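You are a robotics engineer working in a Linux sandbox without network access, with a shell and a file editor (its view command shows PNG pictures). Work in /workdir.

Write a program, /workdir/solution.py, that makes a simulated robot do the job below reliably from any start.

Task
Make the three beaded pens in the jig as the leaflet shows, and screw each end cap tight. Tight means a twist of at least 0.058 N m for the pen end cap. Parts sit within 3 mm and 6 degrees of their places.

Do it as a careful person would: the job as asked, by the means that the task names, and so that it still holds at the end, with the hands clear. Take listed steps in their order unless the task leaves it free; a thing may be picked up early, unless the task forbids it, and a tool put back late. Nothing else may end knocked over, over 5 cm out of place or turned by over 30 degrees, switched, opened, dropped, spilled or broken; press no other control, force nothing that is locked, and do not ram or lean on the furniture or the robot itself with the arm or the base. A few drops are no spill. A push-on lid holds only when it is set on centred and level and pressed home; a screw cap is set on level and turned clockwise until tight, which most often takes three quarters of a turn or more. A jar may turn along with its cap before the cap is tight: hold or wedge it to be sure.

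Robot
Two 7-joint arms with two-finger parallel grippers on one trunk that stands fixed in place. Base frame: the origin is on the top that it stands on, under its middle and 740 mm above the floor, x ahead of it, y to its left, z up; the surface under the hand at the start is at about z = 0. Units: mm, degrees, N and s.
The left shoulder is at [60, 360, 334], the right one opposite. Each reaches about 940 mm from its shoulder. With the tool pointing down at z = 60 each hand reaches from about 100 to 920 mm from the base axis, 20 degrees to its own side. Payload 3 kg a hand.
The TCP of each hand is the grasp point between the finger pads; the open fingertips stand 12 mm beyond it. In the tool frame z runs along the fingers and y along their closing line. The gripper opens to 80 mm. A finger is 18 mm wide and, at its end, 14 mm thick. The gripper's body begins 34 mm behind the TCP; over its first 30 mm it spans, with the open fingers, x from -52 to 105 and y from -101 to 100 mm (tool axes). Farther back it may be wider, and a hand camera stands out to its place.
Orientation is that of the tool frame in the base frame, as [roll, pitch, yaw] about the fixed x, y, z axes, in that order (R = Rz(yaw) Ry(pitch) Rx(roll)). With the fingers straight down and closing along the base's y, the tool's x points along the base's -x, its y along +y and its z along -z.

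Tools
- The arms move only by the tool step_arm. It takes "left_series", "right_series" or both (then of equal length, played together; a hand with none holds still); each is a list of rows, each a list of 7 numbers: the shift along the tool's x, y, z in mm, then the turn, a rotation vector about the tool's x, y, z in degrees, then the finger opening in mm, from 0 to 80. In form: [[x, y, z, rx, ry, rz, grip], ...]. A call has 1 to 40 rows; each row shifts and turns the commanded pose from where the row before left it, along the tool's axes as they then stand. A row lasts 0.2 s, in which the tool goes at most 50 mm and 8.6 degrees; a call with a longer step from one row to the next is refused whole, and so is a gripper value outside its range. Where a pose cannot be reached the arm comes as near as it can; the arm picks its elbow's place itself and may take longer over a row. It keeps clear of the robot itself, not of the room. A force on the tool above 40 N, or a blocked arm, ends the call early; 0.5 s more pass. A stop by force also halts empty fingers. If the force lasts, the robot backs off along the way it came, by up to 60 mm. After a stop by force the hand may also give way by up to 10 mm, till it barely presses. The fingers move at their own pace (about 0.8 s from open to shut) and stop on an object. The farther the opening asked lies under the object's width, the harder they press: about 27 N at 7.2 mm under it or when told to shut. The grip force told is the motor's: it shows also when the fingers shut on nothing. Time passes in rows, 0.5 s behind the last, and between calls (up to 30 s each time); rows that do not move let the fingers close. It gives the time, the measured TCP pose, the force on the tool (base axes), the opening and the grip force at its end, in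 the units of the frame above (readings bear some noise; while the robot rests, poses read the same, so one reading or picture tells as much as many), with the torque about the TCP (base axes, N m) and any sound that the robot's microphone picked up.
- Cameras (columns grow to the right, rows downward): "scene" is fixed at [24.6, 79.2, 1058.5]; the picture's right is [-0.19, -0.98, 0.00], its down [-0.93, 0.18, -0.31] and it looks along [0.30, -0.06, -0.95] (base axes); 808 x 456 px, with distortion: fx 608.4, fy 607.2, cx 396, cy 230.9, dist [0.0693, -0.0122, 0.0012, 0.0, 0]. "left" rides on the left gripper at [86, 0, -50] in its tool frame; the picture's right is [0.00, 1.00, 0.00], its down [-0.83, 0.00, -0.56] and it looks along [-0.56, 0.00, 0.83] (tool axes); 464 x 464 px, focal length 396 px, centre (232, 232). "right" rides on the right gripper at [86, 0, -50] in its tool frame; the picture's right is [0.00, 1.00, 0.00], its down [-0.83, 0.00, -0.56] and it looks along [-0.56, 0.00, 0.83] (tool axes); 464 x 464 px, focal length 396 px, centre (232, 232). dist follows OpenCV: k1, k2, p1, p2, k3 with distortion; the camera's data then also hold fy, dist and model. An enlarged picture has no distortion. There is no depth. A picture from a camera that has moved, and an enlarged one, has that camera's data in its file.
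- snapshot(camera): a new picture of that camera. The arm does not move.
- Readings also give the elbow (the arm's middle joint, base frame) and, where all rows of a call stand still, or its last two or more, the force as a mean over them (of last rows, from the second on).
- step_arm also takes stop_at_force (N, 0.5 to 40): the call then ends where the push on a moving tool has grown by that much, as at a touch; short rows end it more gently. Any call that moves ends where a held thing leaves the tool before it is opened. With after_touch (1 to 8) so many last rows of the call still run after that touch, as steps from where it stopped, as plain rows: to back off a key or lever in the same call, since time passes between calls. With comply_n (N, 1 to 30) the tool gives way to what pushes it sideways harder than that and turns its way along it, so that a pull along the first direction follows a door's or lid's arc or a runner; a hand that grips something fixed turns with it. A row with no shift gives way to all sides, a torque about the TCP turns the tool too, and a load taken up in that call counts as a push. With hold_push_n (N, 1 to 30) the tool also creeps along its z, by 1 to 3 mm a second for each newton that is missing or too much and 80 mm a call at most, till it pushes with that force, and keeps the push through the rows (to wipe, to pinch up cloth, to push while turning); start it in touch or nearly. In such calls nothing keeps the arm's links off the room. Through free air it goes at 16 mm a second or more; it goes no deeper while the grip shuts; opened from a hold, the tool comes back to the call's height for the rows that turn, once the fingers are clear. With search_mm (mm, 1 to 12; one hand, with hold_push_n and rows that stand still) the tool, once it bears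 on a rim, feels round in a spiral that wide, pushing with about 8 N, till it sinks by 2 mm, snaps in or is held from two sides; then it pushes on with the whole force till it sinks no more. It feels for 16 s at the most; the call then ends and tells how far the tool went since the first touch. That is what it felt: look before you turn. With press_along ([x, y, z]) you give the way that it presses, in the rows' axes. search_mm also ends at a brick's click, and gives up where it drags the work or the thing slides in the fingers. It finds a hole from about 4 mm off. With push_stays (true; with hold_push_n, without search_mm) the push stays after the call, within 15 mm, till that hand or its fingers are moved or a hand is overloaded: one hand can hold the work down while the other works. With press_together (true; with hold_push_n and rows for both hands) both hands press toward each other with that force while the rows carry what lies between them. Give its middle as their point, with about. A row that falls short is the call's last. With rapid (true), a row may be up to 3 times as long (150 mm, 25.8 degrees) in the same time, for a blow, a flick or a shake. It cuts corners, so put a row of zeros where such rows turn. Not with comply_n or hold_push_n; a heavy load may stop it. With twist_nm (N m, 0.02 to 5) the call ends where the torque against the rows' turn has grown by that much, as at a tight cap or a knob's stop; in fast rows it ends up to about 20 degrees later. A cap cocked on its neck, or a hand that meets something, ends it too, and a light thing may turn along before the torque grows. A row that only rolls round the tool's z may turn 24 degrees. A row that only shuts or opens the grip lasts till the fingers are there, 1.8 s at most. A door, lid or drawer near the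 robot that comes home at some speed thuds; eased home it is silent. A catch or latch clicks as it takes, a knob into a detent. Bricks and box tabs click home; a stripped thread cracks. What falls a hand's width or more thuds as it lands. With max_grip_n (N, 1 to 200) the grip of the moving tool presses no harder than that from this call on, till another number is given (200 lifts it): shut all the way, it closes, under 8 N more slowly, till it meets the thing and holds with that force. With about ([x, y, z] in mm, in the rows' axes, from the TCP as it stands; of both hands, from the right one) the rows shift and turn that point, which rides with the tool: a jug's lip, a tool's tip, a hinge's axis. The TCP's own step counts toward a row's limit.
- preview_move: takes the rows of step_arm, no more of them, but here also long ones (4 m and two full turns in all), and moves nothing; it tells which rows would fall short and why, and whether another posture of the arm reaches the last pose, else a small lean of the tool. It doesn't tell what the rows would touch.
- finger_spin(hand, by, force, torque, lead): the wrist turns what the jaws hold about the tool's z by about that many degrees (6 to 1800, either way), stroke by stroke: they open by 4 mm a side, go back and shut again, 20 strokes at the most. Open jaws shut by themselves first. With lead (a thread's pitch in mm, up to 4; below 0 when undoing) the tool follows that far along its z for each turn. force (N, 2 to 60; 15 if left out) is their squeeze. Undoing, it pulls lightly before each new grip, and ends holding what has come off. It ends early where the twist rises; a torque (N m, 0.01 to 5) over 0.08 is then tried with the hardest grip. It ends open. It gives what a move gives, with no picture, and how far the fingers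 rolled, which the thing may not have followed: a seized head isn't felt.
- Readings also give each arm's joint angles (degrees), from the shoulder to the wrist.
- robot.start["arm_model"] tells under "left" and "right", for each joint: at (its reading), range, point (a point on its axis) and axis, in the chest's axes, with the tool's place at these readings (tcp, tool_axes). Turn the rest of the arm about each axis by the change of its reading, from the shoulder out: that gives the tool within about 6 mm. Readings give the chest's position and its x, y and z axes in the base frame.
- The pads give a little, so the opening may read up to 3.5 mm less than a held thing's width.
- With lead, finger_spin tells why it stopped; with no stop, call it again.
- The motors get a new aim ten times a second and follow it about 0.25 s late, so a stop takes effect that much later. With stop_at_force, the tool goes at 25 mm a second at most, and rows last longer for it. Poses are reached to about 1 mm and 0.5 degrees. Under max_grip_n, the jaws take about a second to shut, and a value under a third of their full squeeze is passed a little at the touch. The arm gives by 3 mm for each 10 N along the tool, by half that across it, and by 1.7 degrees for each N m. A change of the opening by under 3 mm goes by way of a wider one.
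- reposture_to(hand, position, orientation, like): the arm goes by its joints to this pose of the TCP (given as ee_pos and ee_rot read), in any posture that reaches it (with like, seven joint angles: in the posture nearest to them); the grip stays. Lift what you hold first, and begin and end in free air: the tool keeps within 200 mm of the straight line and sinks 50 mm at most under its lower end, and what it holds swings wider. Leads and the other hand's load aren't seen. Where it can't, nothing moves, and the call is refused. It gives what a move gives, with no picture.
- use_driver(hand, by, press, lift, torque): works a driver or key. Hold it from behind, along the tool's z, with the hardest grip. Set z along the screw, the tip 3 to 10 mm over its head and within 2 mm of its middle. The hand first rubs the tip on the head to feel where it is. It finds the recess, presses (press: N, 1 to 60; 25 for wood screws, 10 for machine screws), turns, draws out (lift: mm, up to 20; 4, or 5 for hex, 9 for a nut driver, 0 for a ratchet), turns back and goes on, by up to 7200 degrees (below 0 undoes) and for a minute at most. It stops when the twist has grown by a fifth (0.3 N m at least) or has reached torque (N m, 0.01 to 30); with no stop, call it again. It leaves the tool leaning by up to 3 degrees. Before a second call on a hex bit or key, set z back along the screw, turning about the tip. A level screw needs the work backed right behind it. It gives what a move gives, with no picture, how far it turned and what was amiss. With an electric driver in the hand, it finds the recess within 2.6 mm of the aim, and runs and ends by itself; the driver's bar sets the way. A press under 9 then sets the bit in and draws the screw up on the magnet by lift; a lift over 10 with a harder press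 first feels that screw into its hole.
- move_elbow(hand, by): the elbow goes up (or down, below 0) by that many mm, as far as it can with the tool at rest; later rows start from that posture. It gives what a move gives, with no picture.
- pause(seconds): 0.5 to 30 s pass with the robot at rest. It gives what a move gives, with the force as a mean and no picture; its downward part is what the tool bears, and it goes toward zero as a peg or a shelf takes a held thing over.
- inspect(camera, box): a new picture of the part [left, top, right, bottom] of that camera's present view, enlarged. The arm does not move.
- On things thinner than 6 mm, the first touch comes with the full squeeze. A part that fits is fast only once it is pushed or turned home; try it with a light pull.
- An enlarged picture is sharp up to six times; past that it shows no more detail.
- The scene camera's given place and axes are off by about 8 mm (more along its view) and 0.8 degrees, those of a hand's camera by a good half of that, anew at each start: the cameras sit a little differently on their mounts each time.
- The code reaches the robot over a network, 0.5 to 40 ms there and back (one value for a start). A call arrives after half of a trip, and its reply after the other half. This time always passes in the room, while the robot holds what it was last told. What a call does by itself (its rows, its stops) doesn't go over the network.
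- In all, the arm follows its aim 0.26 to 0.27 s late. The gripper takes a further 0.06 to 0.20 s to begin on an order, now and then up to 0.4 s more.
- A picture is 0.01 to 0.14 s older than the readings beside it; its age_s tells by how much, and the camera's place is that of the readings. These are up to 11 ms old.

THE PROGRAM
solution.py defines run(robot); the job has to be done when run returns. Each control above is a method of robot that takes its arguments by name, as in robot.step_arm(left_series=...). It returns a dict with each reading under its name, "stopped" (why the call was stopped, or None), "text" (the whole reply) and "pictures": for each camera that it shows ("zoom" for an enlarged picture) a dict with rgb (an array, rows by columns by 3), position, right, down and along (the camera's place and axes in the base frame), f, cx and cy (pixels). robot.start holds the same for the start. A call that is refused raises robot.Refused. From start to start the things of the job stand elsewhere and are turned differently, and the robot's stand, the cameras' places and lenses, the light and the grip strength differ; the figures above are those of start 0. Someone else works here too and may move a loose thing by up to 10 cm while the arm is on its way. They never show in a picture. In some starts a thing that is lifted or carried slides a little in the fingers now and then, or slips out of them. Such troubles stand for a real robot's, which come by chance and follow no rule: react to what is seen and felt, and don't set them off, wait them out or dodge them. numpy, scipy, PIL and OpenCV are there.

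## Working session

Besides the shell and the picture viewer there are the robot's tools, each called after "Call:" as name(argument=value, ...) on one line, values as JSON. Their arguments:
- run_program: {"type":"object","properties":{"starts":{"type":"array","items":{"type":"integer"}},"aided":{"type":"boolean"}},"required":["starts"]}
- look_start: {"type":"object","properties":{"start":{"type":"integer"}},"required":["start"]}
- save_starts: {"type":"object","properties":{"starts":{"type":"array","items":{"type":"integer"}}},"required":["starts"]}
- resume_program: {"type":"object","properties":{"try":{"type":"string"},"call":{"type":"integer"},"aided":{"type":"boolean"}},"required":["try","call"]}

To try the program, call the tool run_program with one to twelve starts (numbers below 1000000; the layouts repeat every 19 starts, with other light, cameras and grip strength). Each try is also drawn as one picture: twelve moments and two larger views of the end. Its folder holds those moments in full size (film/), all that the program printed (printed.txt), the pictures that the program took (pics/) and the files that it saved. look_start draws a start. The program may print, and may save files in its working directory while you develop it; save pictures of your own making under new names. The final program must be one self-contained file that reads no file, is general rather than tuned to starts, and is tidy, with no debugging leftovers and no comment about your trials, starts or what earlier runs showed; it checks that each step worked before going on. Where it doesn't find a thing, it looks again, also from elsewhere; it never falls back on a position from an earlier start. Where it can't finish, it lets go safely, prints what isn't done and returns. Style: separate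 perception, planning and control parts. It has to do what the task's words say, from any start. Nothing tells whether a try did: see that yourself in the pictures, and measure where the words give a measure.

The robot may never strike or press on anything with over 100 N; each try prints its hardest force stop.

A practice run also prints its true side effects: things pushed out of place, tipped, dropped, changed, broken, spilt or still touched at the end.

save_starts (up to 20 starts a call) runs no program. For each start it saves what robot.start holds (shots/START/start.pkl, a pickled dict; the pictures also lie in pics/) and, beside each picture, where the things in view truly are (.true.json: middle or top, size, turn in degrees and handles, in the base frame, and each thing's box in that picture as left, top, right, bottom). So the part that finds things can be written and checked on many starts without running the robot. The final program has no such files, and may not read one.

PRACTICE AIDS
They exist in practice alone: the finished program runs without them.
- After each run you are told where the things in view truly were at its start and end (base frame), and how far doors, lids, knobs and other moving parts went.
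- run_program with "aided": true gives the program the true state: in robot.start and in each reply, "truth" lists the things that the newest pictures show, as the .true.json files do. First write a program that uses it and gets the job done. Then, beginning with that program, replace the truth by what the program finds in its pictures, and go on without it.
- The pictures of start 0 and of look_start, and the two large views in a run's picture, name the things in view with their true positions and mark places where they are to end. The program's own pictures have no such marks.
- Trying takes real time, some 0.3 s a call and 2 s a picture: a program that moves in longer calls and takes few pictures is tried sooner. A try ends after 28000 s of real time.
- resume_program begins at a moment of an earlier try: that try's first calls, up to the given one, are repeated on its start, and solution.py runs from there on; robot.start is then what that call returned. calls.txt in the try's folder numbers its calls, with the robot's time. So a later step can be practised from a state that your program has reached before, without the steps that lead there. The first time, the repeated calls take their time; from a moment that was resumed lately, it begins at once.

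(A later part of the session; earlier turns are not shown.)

```bash
cd /workdir && ls -la src dev runs && wc -l src/*.py && cat src/a_head.py src/b1_camera.py
```

```text
dev:
total 120
drwxr-xr-x 2 agent agent 4096 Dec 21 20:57 .
drwxr-xr-x 9 agent agent 4096 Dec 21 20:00 ..
-rw-r--r-- 1 agent agent 3476 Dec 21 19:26 an.py
-rw-r--r-- 1 agent agent 1554 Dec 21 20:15 ba.py
-rw-r--r-- 1 agent agent 1649 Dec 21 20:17 ba2.py
-rw-r--r-- 1 agent agent 5178 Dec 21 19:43 base.py
-rw-r--r-- 1 agent agent  626 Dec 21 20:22 cal.py
-rw-r--r-- 1 agent agent  760 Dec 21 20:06 ds.py
-rw-r--r-- 1 agent agent  919 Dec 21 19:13 e1.py
-rw-r--r-- 1 agent agent 2490 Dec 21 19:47 e10.py
-rw-r--r-- 1 agent agent 1710 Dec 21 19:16 e2.py
-rw-r--r-- 1 agent agent 1596 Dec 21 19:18 e3.py
-rw-r--r-- 1 agent agent  790 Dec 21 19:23 e4.py
-rw-r--r-- 1 agent agent 1484 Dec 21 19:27 e5.py
-rw-r--r-- 1 agent agent 1923 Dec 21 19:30 e6.py
-rw-r--r-- 1 agent agent 1248 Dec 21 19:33 e7.py
-rw-r--r-- 1 agent agent  881 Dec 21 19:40 e8.py
-rw-r--r-- 1 agent agent 1782 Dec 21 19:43 e9.py
-rw-r--r-- 1 agent agent 1452 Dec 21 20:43 f1.py
-rw-r--r-- 1 agent agent 1639 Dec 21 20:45 f2.py
-rw-r--r-- 1 agent agent 1752 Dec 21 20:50 f3.py
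-rw-r--r-- 1 agent agent 1275 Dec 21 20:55 f4.py
-rw-r--r-- 1 agent agent 1076 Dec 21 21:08 f5.py
-rw-r--r-- 1 agent agent 1990 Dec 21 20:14 fit1.py
-rw-r--r-- 1 agent agent 1339 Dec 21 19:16 kin.py
-rw-r--r-- 1 agent agent 1576 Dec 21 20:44 lib.py
-rw-r--r-- 1 agent agent 1247 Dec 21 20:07 parts_view.py
-rw-r--r-- 1 agent agent 2389 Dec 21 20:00 s1.py
-rw-r--r-- 1 agent agent 2459 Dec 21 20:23 tune.py

runs:
total 120
drwxr-xr-x 30 agent agent 4096 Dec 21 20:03 .
drwxr-xr-x  9 agent agent 4096 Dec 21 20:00 ..
drwxr-xr-x  3 agent agent 4096 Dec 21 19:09 002_start1
drwxr-xr-x  4 agent agent 4096 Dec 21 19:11 003_start3
drwxr-xr-x  4 agent agent 4096 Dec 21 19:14 004_start3
drwxr-xr-x  4 agent agent 4096 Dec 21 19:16 005_start0
drwxr-xr-x  4 agent agent 4096 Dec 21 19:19 006_start0
drwxr-xr-x  4 agent agent 4096 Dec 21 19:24 007_start0
drwxr-xr-x  4 agent agent 4096 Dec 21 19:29 008_start0
drwxr-xr-x  4 agent agent 4096 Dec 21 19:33 009_start0
drwxr-xr-x  4 agent agent 4096 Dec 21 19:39 010_start0
drwxr-xr-x  4 agent agent 4096 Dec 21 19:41 011_start0
drwxr-xr-x  4 agent agent 4096 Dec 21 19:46 012_start0
drwxr-xr-x  4 agent agent 4096 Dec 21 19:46 012_start5
drwxr-xr-x  4 agent agent 4096 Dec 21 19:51 013_start0
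drwxr-xr-x  4 agent agent 4096 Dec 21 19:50 013_start19
drwxr-xr-x  4 agent agent 4096 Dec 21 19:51 013_start24
drwxr-xr-x  4 agent agent 4096 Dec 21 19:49 013_start5
drwxr-xr-x  4 agent agent 4096 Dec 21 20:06 014_start0
drwxr-xr-x  4 agent agent 4096 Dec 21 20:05 014_start10
drwxr-xr-x  4 agent agent 4096 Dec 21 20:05 014_start11
drwxr-xr-x  4 agent agent 4096 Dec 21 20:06 014_start13
drwxr-xr-x  4 agent agent 4096 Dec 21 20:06 014_start14
drwxr-xr-x  4 agent agent 4096 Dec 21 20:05 014_start16
drwxr-xr-x  4 agent agent 4096 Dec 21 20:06 014_start17
drwxr-xr-x  4 agent agent 4096 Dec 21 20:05 014_start18
drwxr-xr-x  4 agent agent 4096 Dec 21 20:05 014_start2
drwxr-xr-x  4 agent agent 4096 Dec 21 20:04 014_start4
drwxr-xr-x  4 agent agent 4096 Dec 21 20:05 014_start8
drwxr-xr-x  4 agent agent 4096 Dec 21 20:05 014_start9

src:
total 96
drwxr-xr-x 2 agent agent  4096 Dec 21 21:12 .
drwxr-xr-x 9 agent agent  4096 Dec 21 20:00 ..
-rw-r--r-- 1 agent agent  3343 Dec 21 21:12 a_head.py
-rw-r--r-- 1 agent agent  6968 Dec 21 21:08 b1_camera.py
-rw-r--r-- 1 agent agent 11437 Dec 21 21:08 b2_fit.py
-rw-r--r-- 1 agent agent  8243 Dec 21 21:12 b3_shapes.py
-rw-r--r-- 1 agent agent 10077 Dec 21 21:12 b4_scene.py
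-rw-r--r-- 1 agent agent 11415 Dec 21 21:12 b5_survey.py
-rw-r--r-- 1 agent agent 16426 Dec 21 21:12 c_plan.py
-rw-r--r-- 1 agent agent  7708 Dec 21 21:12 d_arm.py
  107 src/a_head.py
  140 src/b1_camera.py
  218 src/b2_fit.py
  166 src/b3_shapes.py
  213 src/b4_scene.py
  196 src/b5_survey.py
  276 src/c_plan.py
  167 src/d_arm.py
 1483 total
"""Makes three beaded pens in their jig and screws their end caps tight.

Units are mm, degrees, N and s; places are given in the robot's base frame.
The file has four parts: perception, planning, control and the job itself.
"""
from dataclasses import dataclass, field, replace
from itertools import islice, product

import cv2
import numpy as np
from scipy import fft, ndimage, optimize
from scipy.spatial.transform import Rotation

UP = np.array([0.0, 0.0, 1.0])
CAMERA_AT = np.array([86.0, 0.0, -50.0])            # hand camera, tool frame; its axes are right, down, along
CAMERA_AXES = np.array([[0.0, -0.8269, -0.5623], [1.0, 0.0, 0.0], [0.0, -0.5623, 0.8269]])
CAMERA_DOWN_TILT = 34.0                             # the tool's tilt that makes it look straight down


class Setback(Exception):
    """A step did not work; it can be tried again."""


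class Dropped(Setback):
    """The part that was held is no longer in the fingers."""


def unit(v):
    v = np.asarray(v, float)
    return v / np.sqrt((v * v).sum(-1, keepdims=True) + 1e-24)


def cross(a, b):
    a, b = np.asarray(a), np.asarray(b)
    return a[..., [1, 2, 0]] * b[..., [2, 0, 1]] - a[..., [2, 0, 1]] * b[..., [1, 2, 0]]


def wrap(angle, period=360.0):
    return (angle + period / 2) % period - period / 2


def heading(yaw):
    angle = np.radians(yaw)
    return np.stack([np.cos(angle), np.sin(angle), 0.0 * angle], -1)


def bearing(v):
    return float(np.degrees(np.arctan2(v[1], v[0])))


def turn(rotvec):
    return Rotation.from_rotvec(rotvec, degrees=True).as_matrix()


def rotvec_of(matrix):
    return Rotation.from_matrix(matrix).as_rotvec(degrees=True)


def angle_between(a, b):
    return float(np.degrees(np.arccos(np.clip(unit(a) @ unit(b), -1.0, 1.0))))


def turn_onto(a, b):
    """The least turn that takes one direction to another."""
    return turn(angle_between(a, b) * unit(cross(a, b)))


def tool_axes(yaw, tilt):
    """Tool frame with a level closing line. At tilt 0 the fingers point down and the
    camera looks toward the yaw; a positive tilt raises the camera."""
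    ahead, across = heading(yaw), heading(np.add(yaw, 90))
    c, s = np.cos(np.radians(tilt))[..., None], np.sin(np.radians(tilt))[..., None]
    return np.stack([s * UP - c * ahead, across, -c * UP - s * ahead], -1)


@dataclass(frozen=True)
class Pose:
    """A tool pose. The yaw is not wrapped, so that it also tells the way round."""
    p: np.ndarray
    yaw: float
    tilt: float = 0.0

    @property
    def R(self):
        return tool_axes(self.yaw, self.tilt)

    def shifted(self, shift):
        return replace(self, p=self.p + shift)

    def raised(self, dz):
        return self.shifted(dz * UP)

    def at_height(self, z):
        return self.raised(z - self.p[2])

    def toward(self, other, share):
        return Pose(self.p + share * (other.p - self.p), self.yaw + share * (other.yaw - self.yaw),
                    self.tilt + share * (other.tilt - self.tilt))

    @staticmethod
    def putting(point, place, yaw, tilt):
        """The pose that puts a point of the tool frame at a place."""
        return Pose(place - tool_axes(yaw, tilt) @ point, yaw, tilt)

    @staticmethod
    def looking_at(place, yaw, tilt, distance):
        return Pose.putting(CAMERA_AT + distance * CAMERA_AXES[:, 2], np.asarray(place, float), yaw, tilt)


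# ======================================================================================
# Perception: cameras
# ======================================================================================

class Camera:
    """A hand camera: how far it sits off its nominal mount (shift and turn, own axes), how
    well that is known, and how far its arm's frame lies off the common one."""

    def __init__(self):
        self.error, self.doubt, self.arm_offset = np.zeros(6), 9.0, np.zeros(3)


class View:
    """One picture together with the poses of its camera and of the tool that bears it."""

    def __init__(self, picture, camera, opening):
        self.rgb, self.camera, self.opening = np.asarray(picture["rgb"], np.uint8), camera, opening
        self.f, self.centre = float(picture["f"]), np.array([picture["cx"], picture["cy"]]) - 0.5
        u, _, vt = np.linalg.svd(np.column_stack([picture["right"], picture["down"], picture["along"]]))
        self.nominal = np.array(picture["position"], float), u @ vt
        self.place()

    def place(self):
        position, axes = self.nominal
        self.eye = position + self.camera.arm_offset + axes @ self.camera.error[:3]
        self.axes = axes @ turn(self.camera.error[3:])
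        self.tool_R = axes @ CAMERA_AXES.T
        self.tool_p = position + self.camera.arm_offset - self.tool_R @ CAMERA_AT

    def depth(self, points):
        return (np.asarray(points, float) - self.eye) @ self.axes[:, 2]

    def project(self, points):
        local = (np.asarray(points, float) - self.eye) @ self.axes
        return self.centre + self.f * local[..., :2] / np.maximum(local[..., 2:], 1.0)

    def rays(self, pixels):
        flat = (np.asarray(pixels, float) - self.centre) / self.f
        return unit(np.concatenate([flat, np.ones_like(flat[..., :1])], -1) @ self.axes.T)

    def on_level(self, pixels, z):
        rays = self.rays(pixels)
        return self.eye + rays * ((z - self.eye[2]) / np.minimum(rays[..., 2:], -1e-3))

    def shows(self, points):
        """Whether these points lie in the picture with no finger before them."""
        pixels, doubt = self.project(points), self.camera.doubt
        inside = ((pixels >= 2) & (pixels <= np.array(self.rgb.shape[1::-1]) - 3)).all(-1)
        eye, ray = (self.eye - self.tool_p) @ self.tool_R, (points - self.eye) @ self.tool_R
        inward, onward = np.maximum(-ray[..., 0], 1e-6), np.maximum(ray[..., 2], 1e-6)
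        enter = (eye[0] - 9.0 - doubt) / inward
        leave = np.minimum(np.minimum((eye[0] + 11.0) / inward, (12.0 + doubt - eye[2]) / onward), 1.0)
        return inside & ((leave < enter) | (np.abs(eye[1] + leave * ray[..., 1]) < self.opening / 2 - doubt))


def match_features(views):
    """Pairs of views with the pixels at which both show the same spots."""
    sift, found = cv2.SIFT_create(900, contrastThreshold=0.015, enable_precise_upscale=True), []
    for view in views:
        rows, columns = np.indices(view.rgb.shape[:2])
        mask = view.shows(view.eye + 400 * view.rays(np.dstack([columns, rows]))).astype(np.uint8)
        points, descriptors = sift.detectAndCompute(cv2.cvtColor(view.rgb, cv2.COLOR_RGB2GRAY), mask)
        found.append((np.array([point.pt for point in points]), descriptors))
    pairs = []
    for i, (points_i, descriptors_i) in enumerate(found):
        for j, (points_j, descriptors_j) in enumerate(found[:i]):
            if min(len(points_i), len(points_j)) < 8 or np.linalg.norm(views[i].eye - views[j].eye) < 40:
                continue
            good = np.array([(a.queryIdx, a.trainIdx) for a, b in cv2.BFMatcher().knnMatch(descriptors_i, descriptors_j, k=2)
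                             if a.distance < 0.75 * b.distance])
            if len(good) >= 6:
                pairs.append((views[i], views[j], points_i[good[:, 0]], points_j[good[:, 1]]))
    return pairs


def epipolar_errors(a, b, pixels_a, pixels_b):
    base, rays_b = unit(b.eye - a.eye), b.rays(pixels_b)
    normal_a, normal_b = cross(base, a.rays(pixels_a)), cross(base, rays_b)
    return a.f * (normal_a * rays_b).sum(1) / np.sqrt((normal_a ** 2 + normal_b ** 2).sum(1))


def triangulate(a, b, pixels_a, pixels_b):
    rays_a, rays_b = a.rays(pixels_a), b.rays(pixels_b)
    across = cross(rays_a, rays_b)
    reach = (cross(b.eye - a.eye, rays_b) * across).sum(1) / np.maximum((across ** 2).sum(1), 1e-9)
    return a.eye + rays_a * reach[:, None]


def calibrate(cameras, views):
    """Finds the two cameras' errors from spots seen in several views. Returns those spots."""
    pairs = match_features(views)
    spread = np.array(2 * [12.0, 12.0, 12.0, 1.0, 1.0, 1.0] + 3 * [0.7])

    def errors(x):
        for camera, error, sign in zip(cameras, (x[:6], x[6:12]), (0.5, -0.5)):
            camera.error, camera.arm_offset = error, sign * x[12:]
        for view in views:
            view.place()
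        return [epipolar_errors(*pair) for pair in pairs]

    x = np.zeros(15)
    for scale in (5.0, 2.0, 0.8, 0.4, 0.25):
        kept = [np.abs(error) < 4 * scale for error in errors(x)]
        pairs = [(a, b, pa[keep], pb[keep]) for (a, b, pa, pb), keep in zip(pairs, kept) if keep.sum() >= 5]
        x = optimize.least_squares(lambda x: np.concatenate([*errors(x), 0.25 * x / spread]), x,
                                   loss="soft_l1", f_scale=scale, max_nfev=4).x
    errors(x)
    for camera in cameras:
        camera.doubt = 3.0
    return np.vstack([np.zeros((0, 3))] + [triangulate(*pair) for pair in pairs])


def calibrate_near(camera, sightings, middle):
    """Refines a camera's error from close views of known places, given as (view, place,
    pixel). The places may be turned together about their middle."""
    start, spread = np.concatenate([camera.error, camera.arm_offset, [0.0]]), np.array([3, 3, 3, 0.5, 0.5, 0.5, 2, 2, 2, 1])

    def errors(x):
        camera.error, camera.arm_offset, R = x[:6], x[6:9], turn(x[9] * UP)
        for view, _, _ in sightings:
            view.place()
        return np.concatenate([(view.project(middle + R @ (place - middle)) - pixel) * view.depth(place) / view.f
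                               for view, place, pixel in sightings] + [0.15 * (x - start) / spread])

    x = optimize.least_squares(errors, start, loss="soft_l1", f_scale=0.2).x
    camera.doubt = 0.8
    return np.abs(errors(x)).mean()


def stitch(whole, quarters):
    """One fine picture from the enlarged quarters of a picture, evened out to its brightness."""
    rows = np.asarray(whole["rgb"]).shape[0] // 2
    evened = []
    for (i, j), quarter in zip(product((0, 1), repeat=2), quarters):
        wanted = np.asarray(whole["rgb"])[i * rows:(i + 1) * rows, j * rows:(j + 1) * rows].mean((0, 1))
        rgb = np.asarray(quarter["rgb"], np.float32)
        evened.append(np.clip(rgb * wanted / np.maximum(rgb.mean((0, 1)), 1.0), 0, 255).astype(np.uint8))
    return {**quarters[0], "rgb": np.vstack([np.hstack(evened[:2]), np.hstack(evened[2:])])}
```

```bash
cd /workdir && cat src/b2_fit.py src/b3_shapes.py
```

```text
# ======================================================================================
# Perception: fitting the edges of a known shape to pictures
# ======================================================================================

@dataclass
class Lines:
    """Edge samples: places, directions, the normals of the two faces that meet there, and
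    the weight of a sample when it is an outline (one face seen) or a crease (both seen)."""
    at: np.ndarray
    along: np.ndarray
    face_a: np.ndarray
    face_b: np.ndarray
    outline: np.ndarray
    crease: np.ndarray

    @staticmethod
    def through(corners, face_a, face_b, outline, crease, step=1.0):
        """Samples a chain of corners; the normals are given once or for each link."""
        corners = np.asarray(corners, float)
        links = np.diff(corners, axis=0)
        lengths = np.linalg.norm(links, axis=1)
        marks = np.concatenate([[0.0], np.cumsum(lengths)])
        count = max(1, round(marks[-1] / step))
        spots = (np.arange(count) + 0.5) * marks[-1] / count
        i = np.searchsorted(marks, spots) - 1
        faces = [np.broadcast_to(unit(face), links.shape)[i] for face in (face_a, face_b)]
        weights = [np.full(count, weight * marks[-1] / count) for weight in (outline, crease)]
        return Lines(corners[i] + unit(links[i]) * (spots - marks[i])[:, None], unit(links[i]), *faces, *weights)

    @staticmethod
    def join(parts):
        return Lines(*(np.concatenate([getattr(part, name) for part in parts]) for name in Lines.__annotations__))


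class Shape:
    """A rigid shape: convex bodies give outlines, lines give all other edges."""

    def __init__(self, bodies=(), lines=(), hides=None):
        self.bodies, self.lines, self.hides = bodies, Lines.join(lines) if lines else None, hides
        self.points = np.vstack([*bodies, *([self.lines.at] if lines else [])])

    def edges(self, eye):
        """Places, directions and weights of the edges seen from the eye (own frame)."""
        found = [self.outline_of(body, eye) for body in self.bodies]
        if self.lines:
            lines, sight = self.lines, unit(eye - self.lines.at)
            a, b = (lines.face_a * sight).sum(1), (lines.face_b * sight).sum(1)
            weight = np.where(np.minimum(a, b) > 0.06, lines.crease, np.where(a * b < 0, lines.outline, 0.0))
            weight = weight * np.linalg.norm(cross(lines.along, sight), axis=1)
            found.append((lines.at[weight > 0], lines.along[weight > 0], weight[weight > 0]))
        at, along, weight = (np.concatenate(column) for column in zip(*found))
        if self.hides:
            seen = ~self.hides(at, unit(eye - at))
            at, along, weight = at[seen], along[seen], weight[seen]
        return at, along, weight

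    @staticmethod
    def outline_of(body, eye, step=1.0):
        sight = unit(body.mean(0) - eye)
        side = unit(cross(sight, [0.6, 0.64, 0.48]))
        flat = (body - eye) @ np.column_stack([side, cross(sight, side)]) / ((body - eye) @ sight)[:, None]
        flat *= np.linalg.norm(body.mean(0) - eye)
        loop = cv2.convexHull(flat.astype(np.float32), returnPoints=False)[:, 0]
        loop = np.append(loop, loop[0])
        marks = np.concatenate([[0.0], np.cumsum(np.linalg.norm(np.diff(flat[loop], axis=0), axis=1))])
        spots = np.arange(0.5 * step, marks[-1], step)
        i = np.searchsorted(marks, spots) - 1
        links = body[loop[i + 1]] - body[loop[i]]
        share = (spots - marks[i]) / (marks[i + 1] - marks[i])
        return body[loop[i]] + links * share[:, None], unit(links), np.full(len(spots), step)


def sample(image, pixels, border=cv2.BORDER_CONSTANT):
    pixels = np.asarray(pixels, np.float32)
    flat = pixels.reshape(-1, pixels.shape[-2], 2) if pixels.ndim > 2 else pixels[None]
    values = cv2.remap(image, flat, None, cv2.INTER_LINEAR, borderMode=border)
    return values.reshape(pixels.shape[:-1] + image.shape[2:])


def sharp_gradients(rgb, blur=1.0, shown=None):
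    """Colour gradients without the soft ones of shadows and wood grain, scaled so that 1
    is what just stands out from the picture's own grain."""
    tone = np.sqrt(rgb.astype(np.float32) + 12.0)
    band = cv2.GaussianBlur(tone, (0, 0), blur) - cv2.GaussianBlur(tone, (0, 0), 2.6 * blur)
    gx, gy = (cv2.Scharr(band, cv2.CV_32F, dx, 1 - dx, scale=blur / 32) for dx in (1, 0))
    sizes = np.sqrt((gx ** 2 + gy ** 2).sum(2))
    floor = max(3.5 * np.percentile(sizes[::3, ::3] if shown is None or not shown.any() else sizes[shown], 35), 0.02)
    return gx / floor, gy / floor


def edge_field(gx, gy, faint=2.0):
    """Complex picture: its size tells how clearly an edge is there (0 to 1), its angle is
    twice that of the edge's normal."""
    xx, yy, xy = (gx * gx).sum(2), (gy * gy).sum(2), (gx * gy).sum(2)
    return (xx - yy + 2j * xy) / (xx + yy + faint ** 2)


class Patch:
    """The part of a view round a place, made ready for edge fitting."""
    FINEST_MM = 0.11

    def __init__(self, view, place, reach):
        self.view = view
        mm_per_px = view.depth(place) / view.f
        low = np.maximum(np.floor(view.project(place) - 1.25 * reach / mm_per_px), 0).astype(int)
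        high = np.ceil(view.project(place) + 1.25 * reach / mm_per_px).astype(int)
        crop = view.rgb[low[1]:max(high[1], low[1] + 8), low[0]:max(high[0], low[0] + 8)]
        self.zoom = min(1.0, mm_per_px / self.FINEST_MM)
        self.rgb = cv2.resize(crop, None, fx=self.zoom, fy=self.zoom, interpolation=cv2.INTER_AREA)
        self.low, self.mm_per_px = low, mm_per_px / self.zoom
        self.gx, self.gy = sharp_gradients(self.rgb)

    def project(self, points):
        return (self.view.project(points) - self.low + 0.5) * self.zoom - 0.5

    def edges_of(self, shape, p, R):
        """The shape's visible edges: places in space, pixels, normals, weights."""
        at, along, weight = shape.edges(R.T @ (self.view.eye - p))
        at, along = p + at @ R.T, along @ R.T
        shown = self.view.shows(at)
        at, along, weight = at[shown], along[shown], weight[shown]
        pixels = self.project(at)
        tangent = unit(self.project(at + 0.1 * along) - pixels)
        return at, pixels, np.column_stack([-tangent[:, 1], tangent[:, 0]]), weight

    def nearest_edges(self, pixels, normals, reach_mm):
        """For each sample the offset (mm) along its normal to the likeliest edge of the
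        same direction, and how clear that edge is (0 to 1)."""
        reach = max(reach_mm / self.mm_per_px, 1.0)
        steps = np.arange(-np.ceil(2 * reach), np.ceil(2 * reach) + 0.1, 0.5 if reach < 3 else 1.0)
        spots = pixels[:, None] + steps[:, None] * normals[:, None]
        gx, gy = sample(self.gx, spots), sample(self.gy, spots)
        across = ((gx * normals[:, None, :1] + gy * normals[:, None, 1:]) ** 2).sum(2)
        total = (gx ** 2 + gy ** 2).sum(2) + 1e-9
        size = np.sqrt(across)
        before, here, after = size[:, :-2], size[:, 1:-1], size[:, 2:]
        around = ndimage.maximum_filter1d(size, int(7 / (steps[1] - steps[0])) | 1, axis=1)[:, 1:-1]
        clear = ((across / total) ** 4 * across / (across + 2.0))[:, 1:-1] * np.minimum(1.0, (here / (0.6 * around + 1e-9)) ** 2)
        clear = clear * ((here >= before) & (here >= after))
        offset = steps[1:-1] + 0.5 * (steps[1] - steps[0]) * (after - before) / np.maximum(2 * here - before - after, 1e-6)
        worth = clear * np.exp(-0.5 * np.minimum(offset / reach, 9.0) ** 2)
        rows, best = np.arange(len(pixels)), worth.argmax(1)
        return np.where(worth[rows, best] > 0, offset[rows, best], 0.0) * self.mm_per_px, worth[rows, best]


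@dataclass
class Fit:
    p: np.ndarray
    R: np.ndarray
    support: float = 0.0        # share of the shape's edges that the pictures show
    evidence: float = 0.0       # length of shown edges less that of missing ones


def refine(shape, patches, p, R, spread=(5, 5, 5, 30, 30, 30), frame=np.eye(3), reaches=(1.0, 0.7, 0.5, 0.35, 0.25, 0.2)):
    """Moves the shape onto the pictures' edges. The spread (shifts and turns about the
    frame's axes) tells how far it may be from the pose given."""
    stiffness = 1.0 / np.square(np.maximum(spread, 1e-3))
    moved = np.zeros(6)
    for reach in reaches:
        normal, right = np.diag(stiffness), -stiffness * moved
        for patch in patches:
            at, pixels, normals, weight = patch.edges_of(shape, p, R)
            if len(at):
                offset, worth = patch.nearest_edges(pixels, normals, reach)
                view = patch.view
                flat = (view.project(at) - view.centre) / view.f
                pull = np.column_stack([normals, -(normals * flat).sum(1)]) @ view.axes.T
                pull *= (view.f * patch.zoom * patch.mm_per_px / view.depth(at))[:, None]
                slope = np.hstack([pull @ frame, np.radians(cross(at - p, pull)) @ frame])
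                trust = weight * worth / 0.3 ** 2
                normal, right = normal + slope.T @ (slope * trust[:, None]), right + slope.T @ (trust * offset)
        step = np.linalg.solve(normal, right)
        moved += step
        p, R = p + frame @ step[:3], turn(frame @ step[3:]) @ R
    return judge(shape, patches, p, R)


def judge(shape, patches, p, R, reach=0.22):
    shown = total = 0.0
    for patch in patches:
        _, pixels, normals, weight = patch.edges_of(shape, p, R)
        if len(weight):
            shown += weight @ patch.nearest_edges(pixels, normals, reach)[1]
            total += weight.sum()
    return Fit(p, R, shown / max(total, 1e-6), (shown - 0.35 * total) / len(patches))


def best_fit(shape, patches, starts, **how):
    return max((refine(shape, patches, p, R, **how) for p, R in starts), key=lambda fit: fit.evidence)


def search(shape, patches, p, turns, shifts, keep):
    """Tries each of the turns at each of the shifts from p. Returns the best poses."""
    scores = np.zeros((len(turns), len(shifts)))
    for patch in patches:
        shrink = min(1.0, patch.mm_per_px / 0.45)
        field_ = edge_field(patch.gx, patch.gy)
        coarse = cv2.resize(np.dstack([field_.real, field_.imag]).astype(np.float32), None, fx=shrink, fy=shrink,
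                            interpolation=cv2.INTER_AREA)
        coarse = cv2.GaussianBlur(coarse, (0, 0), 0.9) * max(1.0, 0.6 / shrink)
        moves = np.round((patch.project(p + shifts) - patch.project(p)) * shrink).astype(int)
        pad = np.abs(moves).max() + 1
        padded = np.pad(coarse[..., 0] + 1j * coarse[..., 1], pad).astype(np.complex64)
        moves, which = np.unique(moves @ [1, padded.shape[1]], return_inverse=True)
        for k, R in enumerate(turns):
            _, pixels, normals, weight = patch.edges_of(shape, p, R)
            cells = np.clip(np.round((pixels + 0.5) * shrink - 0.5).astype(int), 0, np.array(coarse.shape[1::-1]) - 1) + pad
            wanted = (weight * (normals[:, 0] - 1j * normals[:, 1]) ** 2).astype(np.complex64)
            found = np.einsum("i,ij", wanted, padded.ravel()[(cells @ [1, padded.shape[1]])[:, None] + moves])
            scores[k] += (found.real - 0.2 * weight.sum())[which]
    return [(p + shifts[scores[k].argmax()], turns[k]) for k in np.argsort(-scores.max(1))[:keep]]


def shift_grid(reach, step, heights):
    across = np.arange(-reach, reach + 1e-6, step)
    return np.array(np.meshgrid(across, across, heights)).reshape(3, -1).T


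# ======================================================================================
# Perception: the shapes of the things
# ======================================================================================

BOARD_TOP, PLATE_TOP, SOCKET_TOP = 8.0, 12.0, 48.0
LEAFLET_HALF, LEAFLET_TOP, LEAFLET_SLOPE = 210.0, 265.0, 1.732
BARREL_HALF, COLLAR_TOP = 69.0, 10.6
SOCKETS_AT = np.array([[u, 8.0, SOCKET_TOP] for u in (-60.0, 0.0, 60.0)])       # in the jig's frame
LABELS_AT = np.array([[u, -27.0, PLATE_TOP] for u in (-60.0, 0.0, 60.0)])
HOLDERS_AT = np.array([[45.0, v, BOARD_TOP] for v in (-60.0, 0.0, 60.0)])       # in the barrel board's frame
PEGS_AT = np.array([[u, v, BOARD_TOP] for u in (-60.0, 0.0, 60.0) for v in (-84.0, -28.0, 28.0, 84.0)])


def circle(radius, z, sides=24, start=0.0):
    angles = np.radians(start + 360.0 * np.arange(sides + 1) / sides)
    return np.column_stack([radius * np.cos(angles), radius * np.sin(angles), np.full(sides + 1, float(z))])


def turned_body(profile, sides=32):
    return np.vstack([circle(radius, z, sides)[:-1] for radius, z in profile])


def ring(radius, z, slope_a, slope_b, crease, outline=0.0, sides=24):
    """A circular edge between two faces whose normals rise by the slopes given."""
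    outward = circle(1.0, 0.0, sides, 180.0 / sides)[:-1]
    faces = [outward * np.cos(np.radians(slope)) + UP * np.sin(np.radians(slope)) for slope in (slope_a, slope_b)]
    return Lines.through(circle(radius, z, sides), *faces, outline, crease)


def ridges(low, high, sides, crease, outline=0.0):
    """The lengthwise edges of a faceted body between two (radius, z) levels."""
    slope = np.arctan2(low[0] - high[0], high[1] - low[1])
    faces = circle(np.cos(slope), np.sin(slope), sides, -180.0 / sides)
    return [Lines.through([a, b], faces[i], faces[i + 1], outline, crease)
            for i, (a, b) in enumerate(zip(circle(*low, sides)[:-1], circle(*high, sides)[:-1]))]


def round_bead_shape():
    profile = [(8.25 * np.cos(a), 8.25 * np.sin(a)) for a in np.radians(np.linspace(-64, 64, 17))]
    holes = [ring(radius, end * z, end * 90, end * 90, weight)
             for end in (-1, 1) for radius, z, weight in ((2.3, 6.0, 0.8), (3.4, 7.6, 0.8))]
    return Shape([turned_body(profile)], holes)


def wooden_bead_shape():
    profile = [(9.0 - 2.0 * (z / 11) ** 2, z) for z in np.linspace(-11, 11, 9)]
    ends = [edge for end in (-1, 1) for edge in (ring(7.0, end * 11, end * 90, end * 20, 1.0),
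                                                 ring(3.35, end * 11, end * 90, end * 90, 1.5))]
    return Shape([turned_body(profile)], ends)


def lantern_shape():
    band, tip = (10.45, 4.05), (5.25, 10.8)
    lines = ridges((band[0], -band[1]), band, 8, 0.5) + ridges(band, tip, 8, 0.5)
    lines += ridges((tip[0], -tip[1]), (band[0], -band[1]), 8, 0.5)
    for end in (-1, 1):
        lines += [ring(band[0], end * band[1], 0, end * 37, 0.5, sides=8), ring(tip[0], end * tip[1], end * 37, end * 90, 1.0, sides=8),
                  ring(3.2, end * tip[1], end * 90, end * 90, 1.0, sides=8)]
    return Shape([turned_body([(radius, end * z) for end in (-1, 1) for radius, z in (band, tip)], 8)], lines)


def cap_shape():
    profile = [(6.35, -7.5), (6.35, 3.7), (3.95, 6.5), (1.6, 7.2), (0.1, 7.4)]
    return Shape([turned_body(profile)], [ring(6.35, 3.7, 0, 45, 1.0), ring(6.35, 1.0, 0, 0, 0.6), ring(3.95, 6.5, 45, 72, 0.8),
                                          ring(6.35, -7.5, 0, -90, 1.0), ring(3.0, -7.5, -90, -90, 1.0)])


def daisy_shape():
    """The hole runs along z and the faces look along y."""
    half = 4.8

    def petal_radius(angle):
        return 9.05 + 2.3 * np.abs(np.cos(4 * angle))

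    def hides(at, sight):
        x, y, z = np.moveaxis(at[:, None] + sight[:, None] * np.array([1.5, 3.0, 5.0, 8.0])[:, None], 2, 0)
        return ((np.abs(y) < half - 0.2) & (np.hypot(x, z) < petal_radius(np.arctan2(z, x)) - 0.5)).any(1)

    angles = np.radians(np.linspace(0, 360, 97))
    rim = petal_radius(angles)[:, None] * np.column_stack([np.cos(angles), 0 * angles, np.sin(angles)])
    rim[:, 2] = np.clip(rim[:, 2], -11, 11)
    face = np.array([0.0, 1.0, 0.0])
    sides = unit(cross(face, np.diff(rim, axis=0)))
    lines = [Lines.through([corner - half * face, corner + half * face], sides[i - 1], sides[i], *((0.0, 0.3) if i % 12 == 6 else (1.0, 0.0)))
             for i, corner in enumerate(rim[:-1])]
    for end in (-1, 1):
        lines += [Lines.through(rim + end * half * face, end * face, sides, 1.0, 0.45),
                  Lines.through(circle(3.7, end * half)[:, [0, 2, 1]], end * face, end * face, 0.0, 0.8),
                  ring(2.2, end * 10.75, end * 90, end * 90, 2.5)]
    return Shape(lines=lines, hides=hides)


def barrel_shape(sunk=0.0, beaded=0.0):
    """About its middle; a corner points along x. It may stand in a hole that deep and carry
    beads that high."""
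    foot, shoulder = (6.65, sunk - BARREL_HALF), (6.65, 5.5)

    def hides(at, sight):
        rises = np.array([[0.0], [0.15], [0.3], [0.5], [0.75], [1.0]]) * (COLLAR_TOP + beaded - at[:, 2])
        ahead = at + sight * (rises / np.maximum(sight[:, 2], 0.05))[..., None]
        within = np.hypot(ahead[..., 0], ahead[..., 1]) < 9.0
        return (within & (ahead[..., 2] >= COLLAR_TOP) & (rises > 0)).any(0)

    rod = turned_body([(1.5, COLLAR_TOP), (1.5, BARREL_HALF - 1.0), (0.9, BARREL_HALF)], 16)
    lines = [*ridges(foot, shoulder, 6, 0.35, 0.6), ring(*shoulder, 0, 90, 0.6, 0.6, sides=6),
             ring(5.8, COLLAR_TOP, 0, 90, 0.6, 1.0), ring(0.9, BARREL_HALF, 55, 90, 2.0, sides=12)]
    return Shape([rod], lines, hides if beaded else None)


def directions(step, lowest):
    """Frames whose z axes cover the sphere from straight up down to the given tilt."""
    frames = []
    for tilt in np.arange(0.0, lowest + 1, step):
        span = 180.0 if tilt == lowest == 90 else 360.0
        count = max(1, round(span * np.sin(np.radians(tilt)) / step))
        frames += [turn(tilt * heading(yaw)) for yaw in np.arange(count) * span / count]
    return frames


def spun(frames, angles):
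    return [frame @ turn(angle * UP) for frame in frames for angle in angles]


def daisy_turns(step, rolls):
    """Standing on its petals, leaning or flat; turned by half a petal or more about its face's middle."""
    ways = [(0, step, rolls), (30, 2 * step, rolls[:2]), (60, 2 * step, rolls[:2]), (90, 180, np.arange(0, rolls[-1] + 12, 11.25))]
    return [turn(yaw * UP) @ turn([lean, 0, 0]) @ turn([0, roll, 0])
            for lean, every, some in ways for yaw in range(0, 360 if lean % 90 else 180, every) for roll in some]


def rectangle(half_x, half_y, z, centre=(0.0, 0.0)):
    return np.array([[centre[0] + sx * half_x, centre[1] + sy * half_y, z] for sx, sy in ((1, -1), (1, 1), (-1, 1), (-1, -1), (1, -1))])


def slab(half_x, half_y, top):
    outward = circle(1.0, 0.0, 4)[:-1]
    return Lines.through(rectangle(half_x, half_y, top), UP, outward, 1.0, 0.7, step=3.0)


def printed(corners):
    return Lines.through(corners, UP, UP, 0.0, 1.0, step=3.0)


def board_shape(half_x, half_y):
    return Shape(lines=[slab(half_x, half_y, BOARD_TOP), printed(rectangle(half_x - 8, half_y - 8, BOARD_TOP))])


def socket_shape():
    """About the middle of its mouth; a corner points along x."""
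    low, high = (11.8, PLATE_TOP - SOCKET_TOP), (11.8, 0.0)
    return Shape(lines=[*ridges(low, high, 6, 0.4, 1.0), ring(*high, 0, 90, 1.0, 1.0, sides=6), ring(*low, 0, -90, 0.0, 0.4, sides=6)])


def jig_shape():
    return Shape(lines=[slab(95.0, 42.5, PLATE_TOP)] + [printed(rectangle(18.0, 8.0, PLATE_TOP, at[:2])) for at in LABELS_AT])


def leaflet_shape():
    """About the middle of the foot of its face, which leans back along x."""
    top = np.array([LEAFLET_TOP / LEAFLET_SLOPE, 0.0, LEAFLET_TOP])
    side, face = np.array([0.0, 1.0, 0.0]), [-LEAFLET_SLOPE, 0.0, 1.0]
    paper = [top - LEAFLET_HALF * side, -LEAFLET_HALF * side, LEAFLET_HALF * side, top + LEAFLET_HALF * side]
    frames = [[y * side + 0.04 * top, y * side + 0.85 * top] for y in (10.0 - LEAFLET_HALF, LEAFLET_HALF - 10.0)]
    return Shape(lines=[Lines.through(corners, face, face, 0.0, 1.0, step=3.0) for corners in [paper, *frames]])
```

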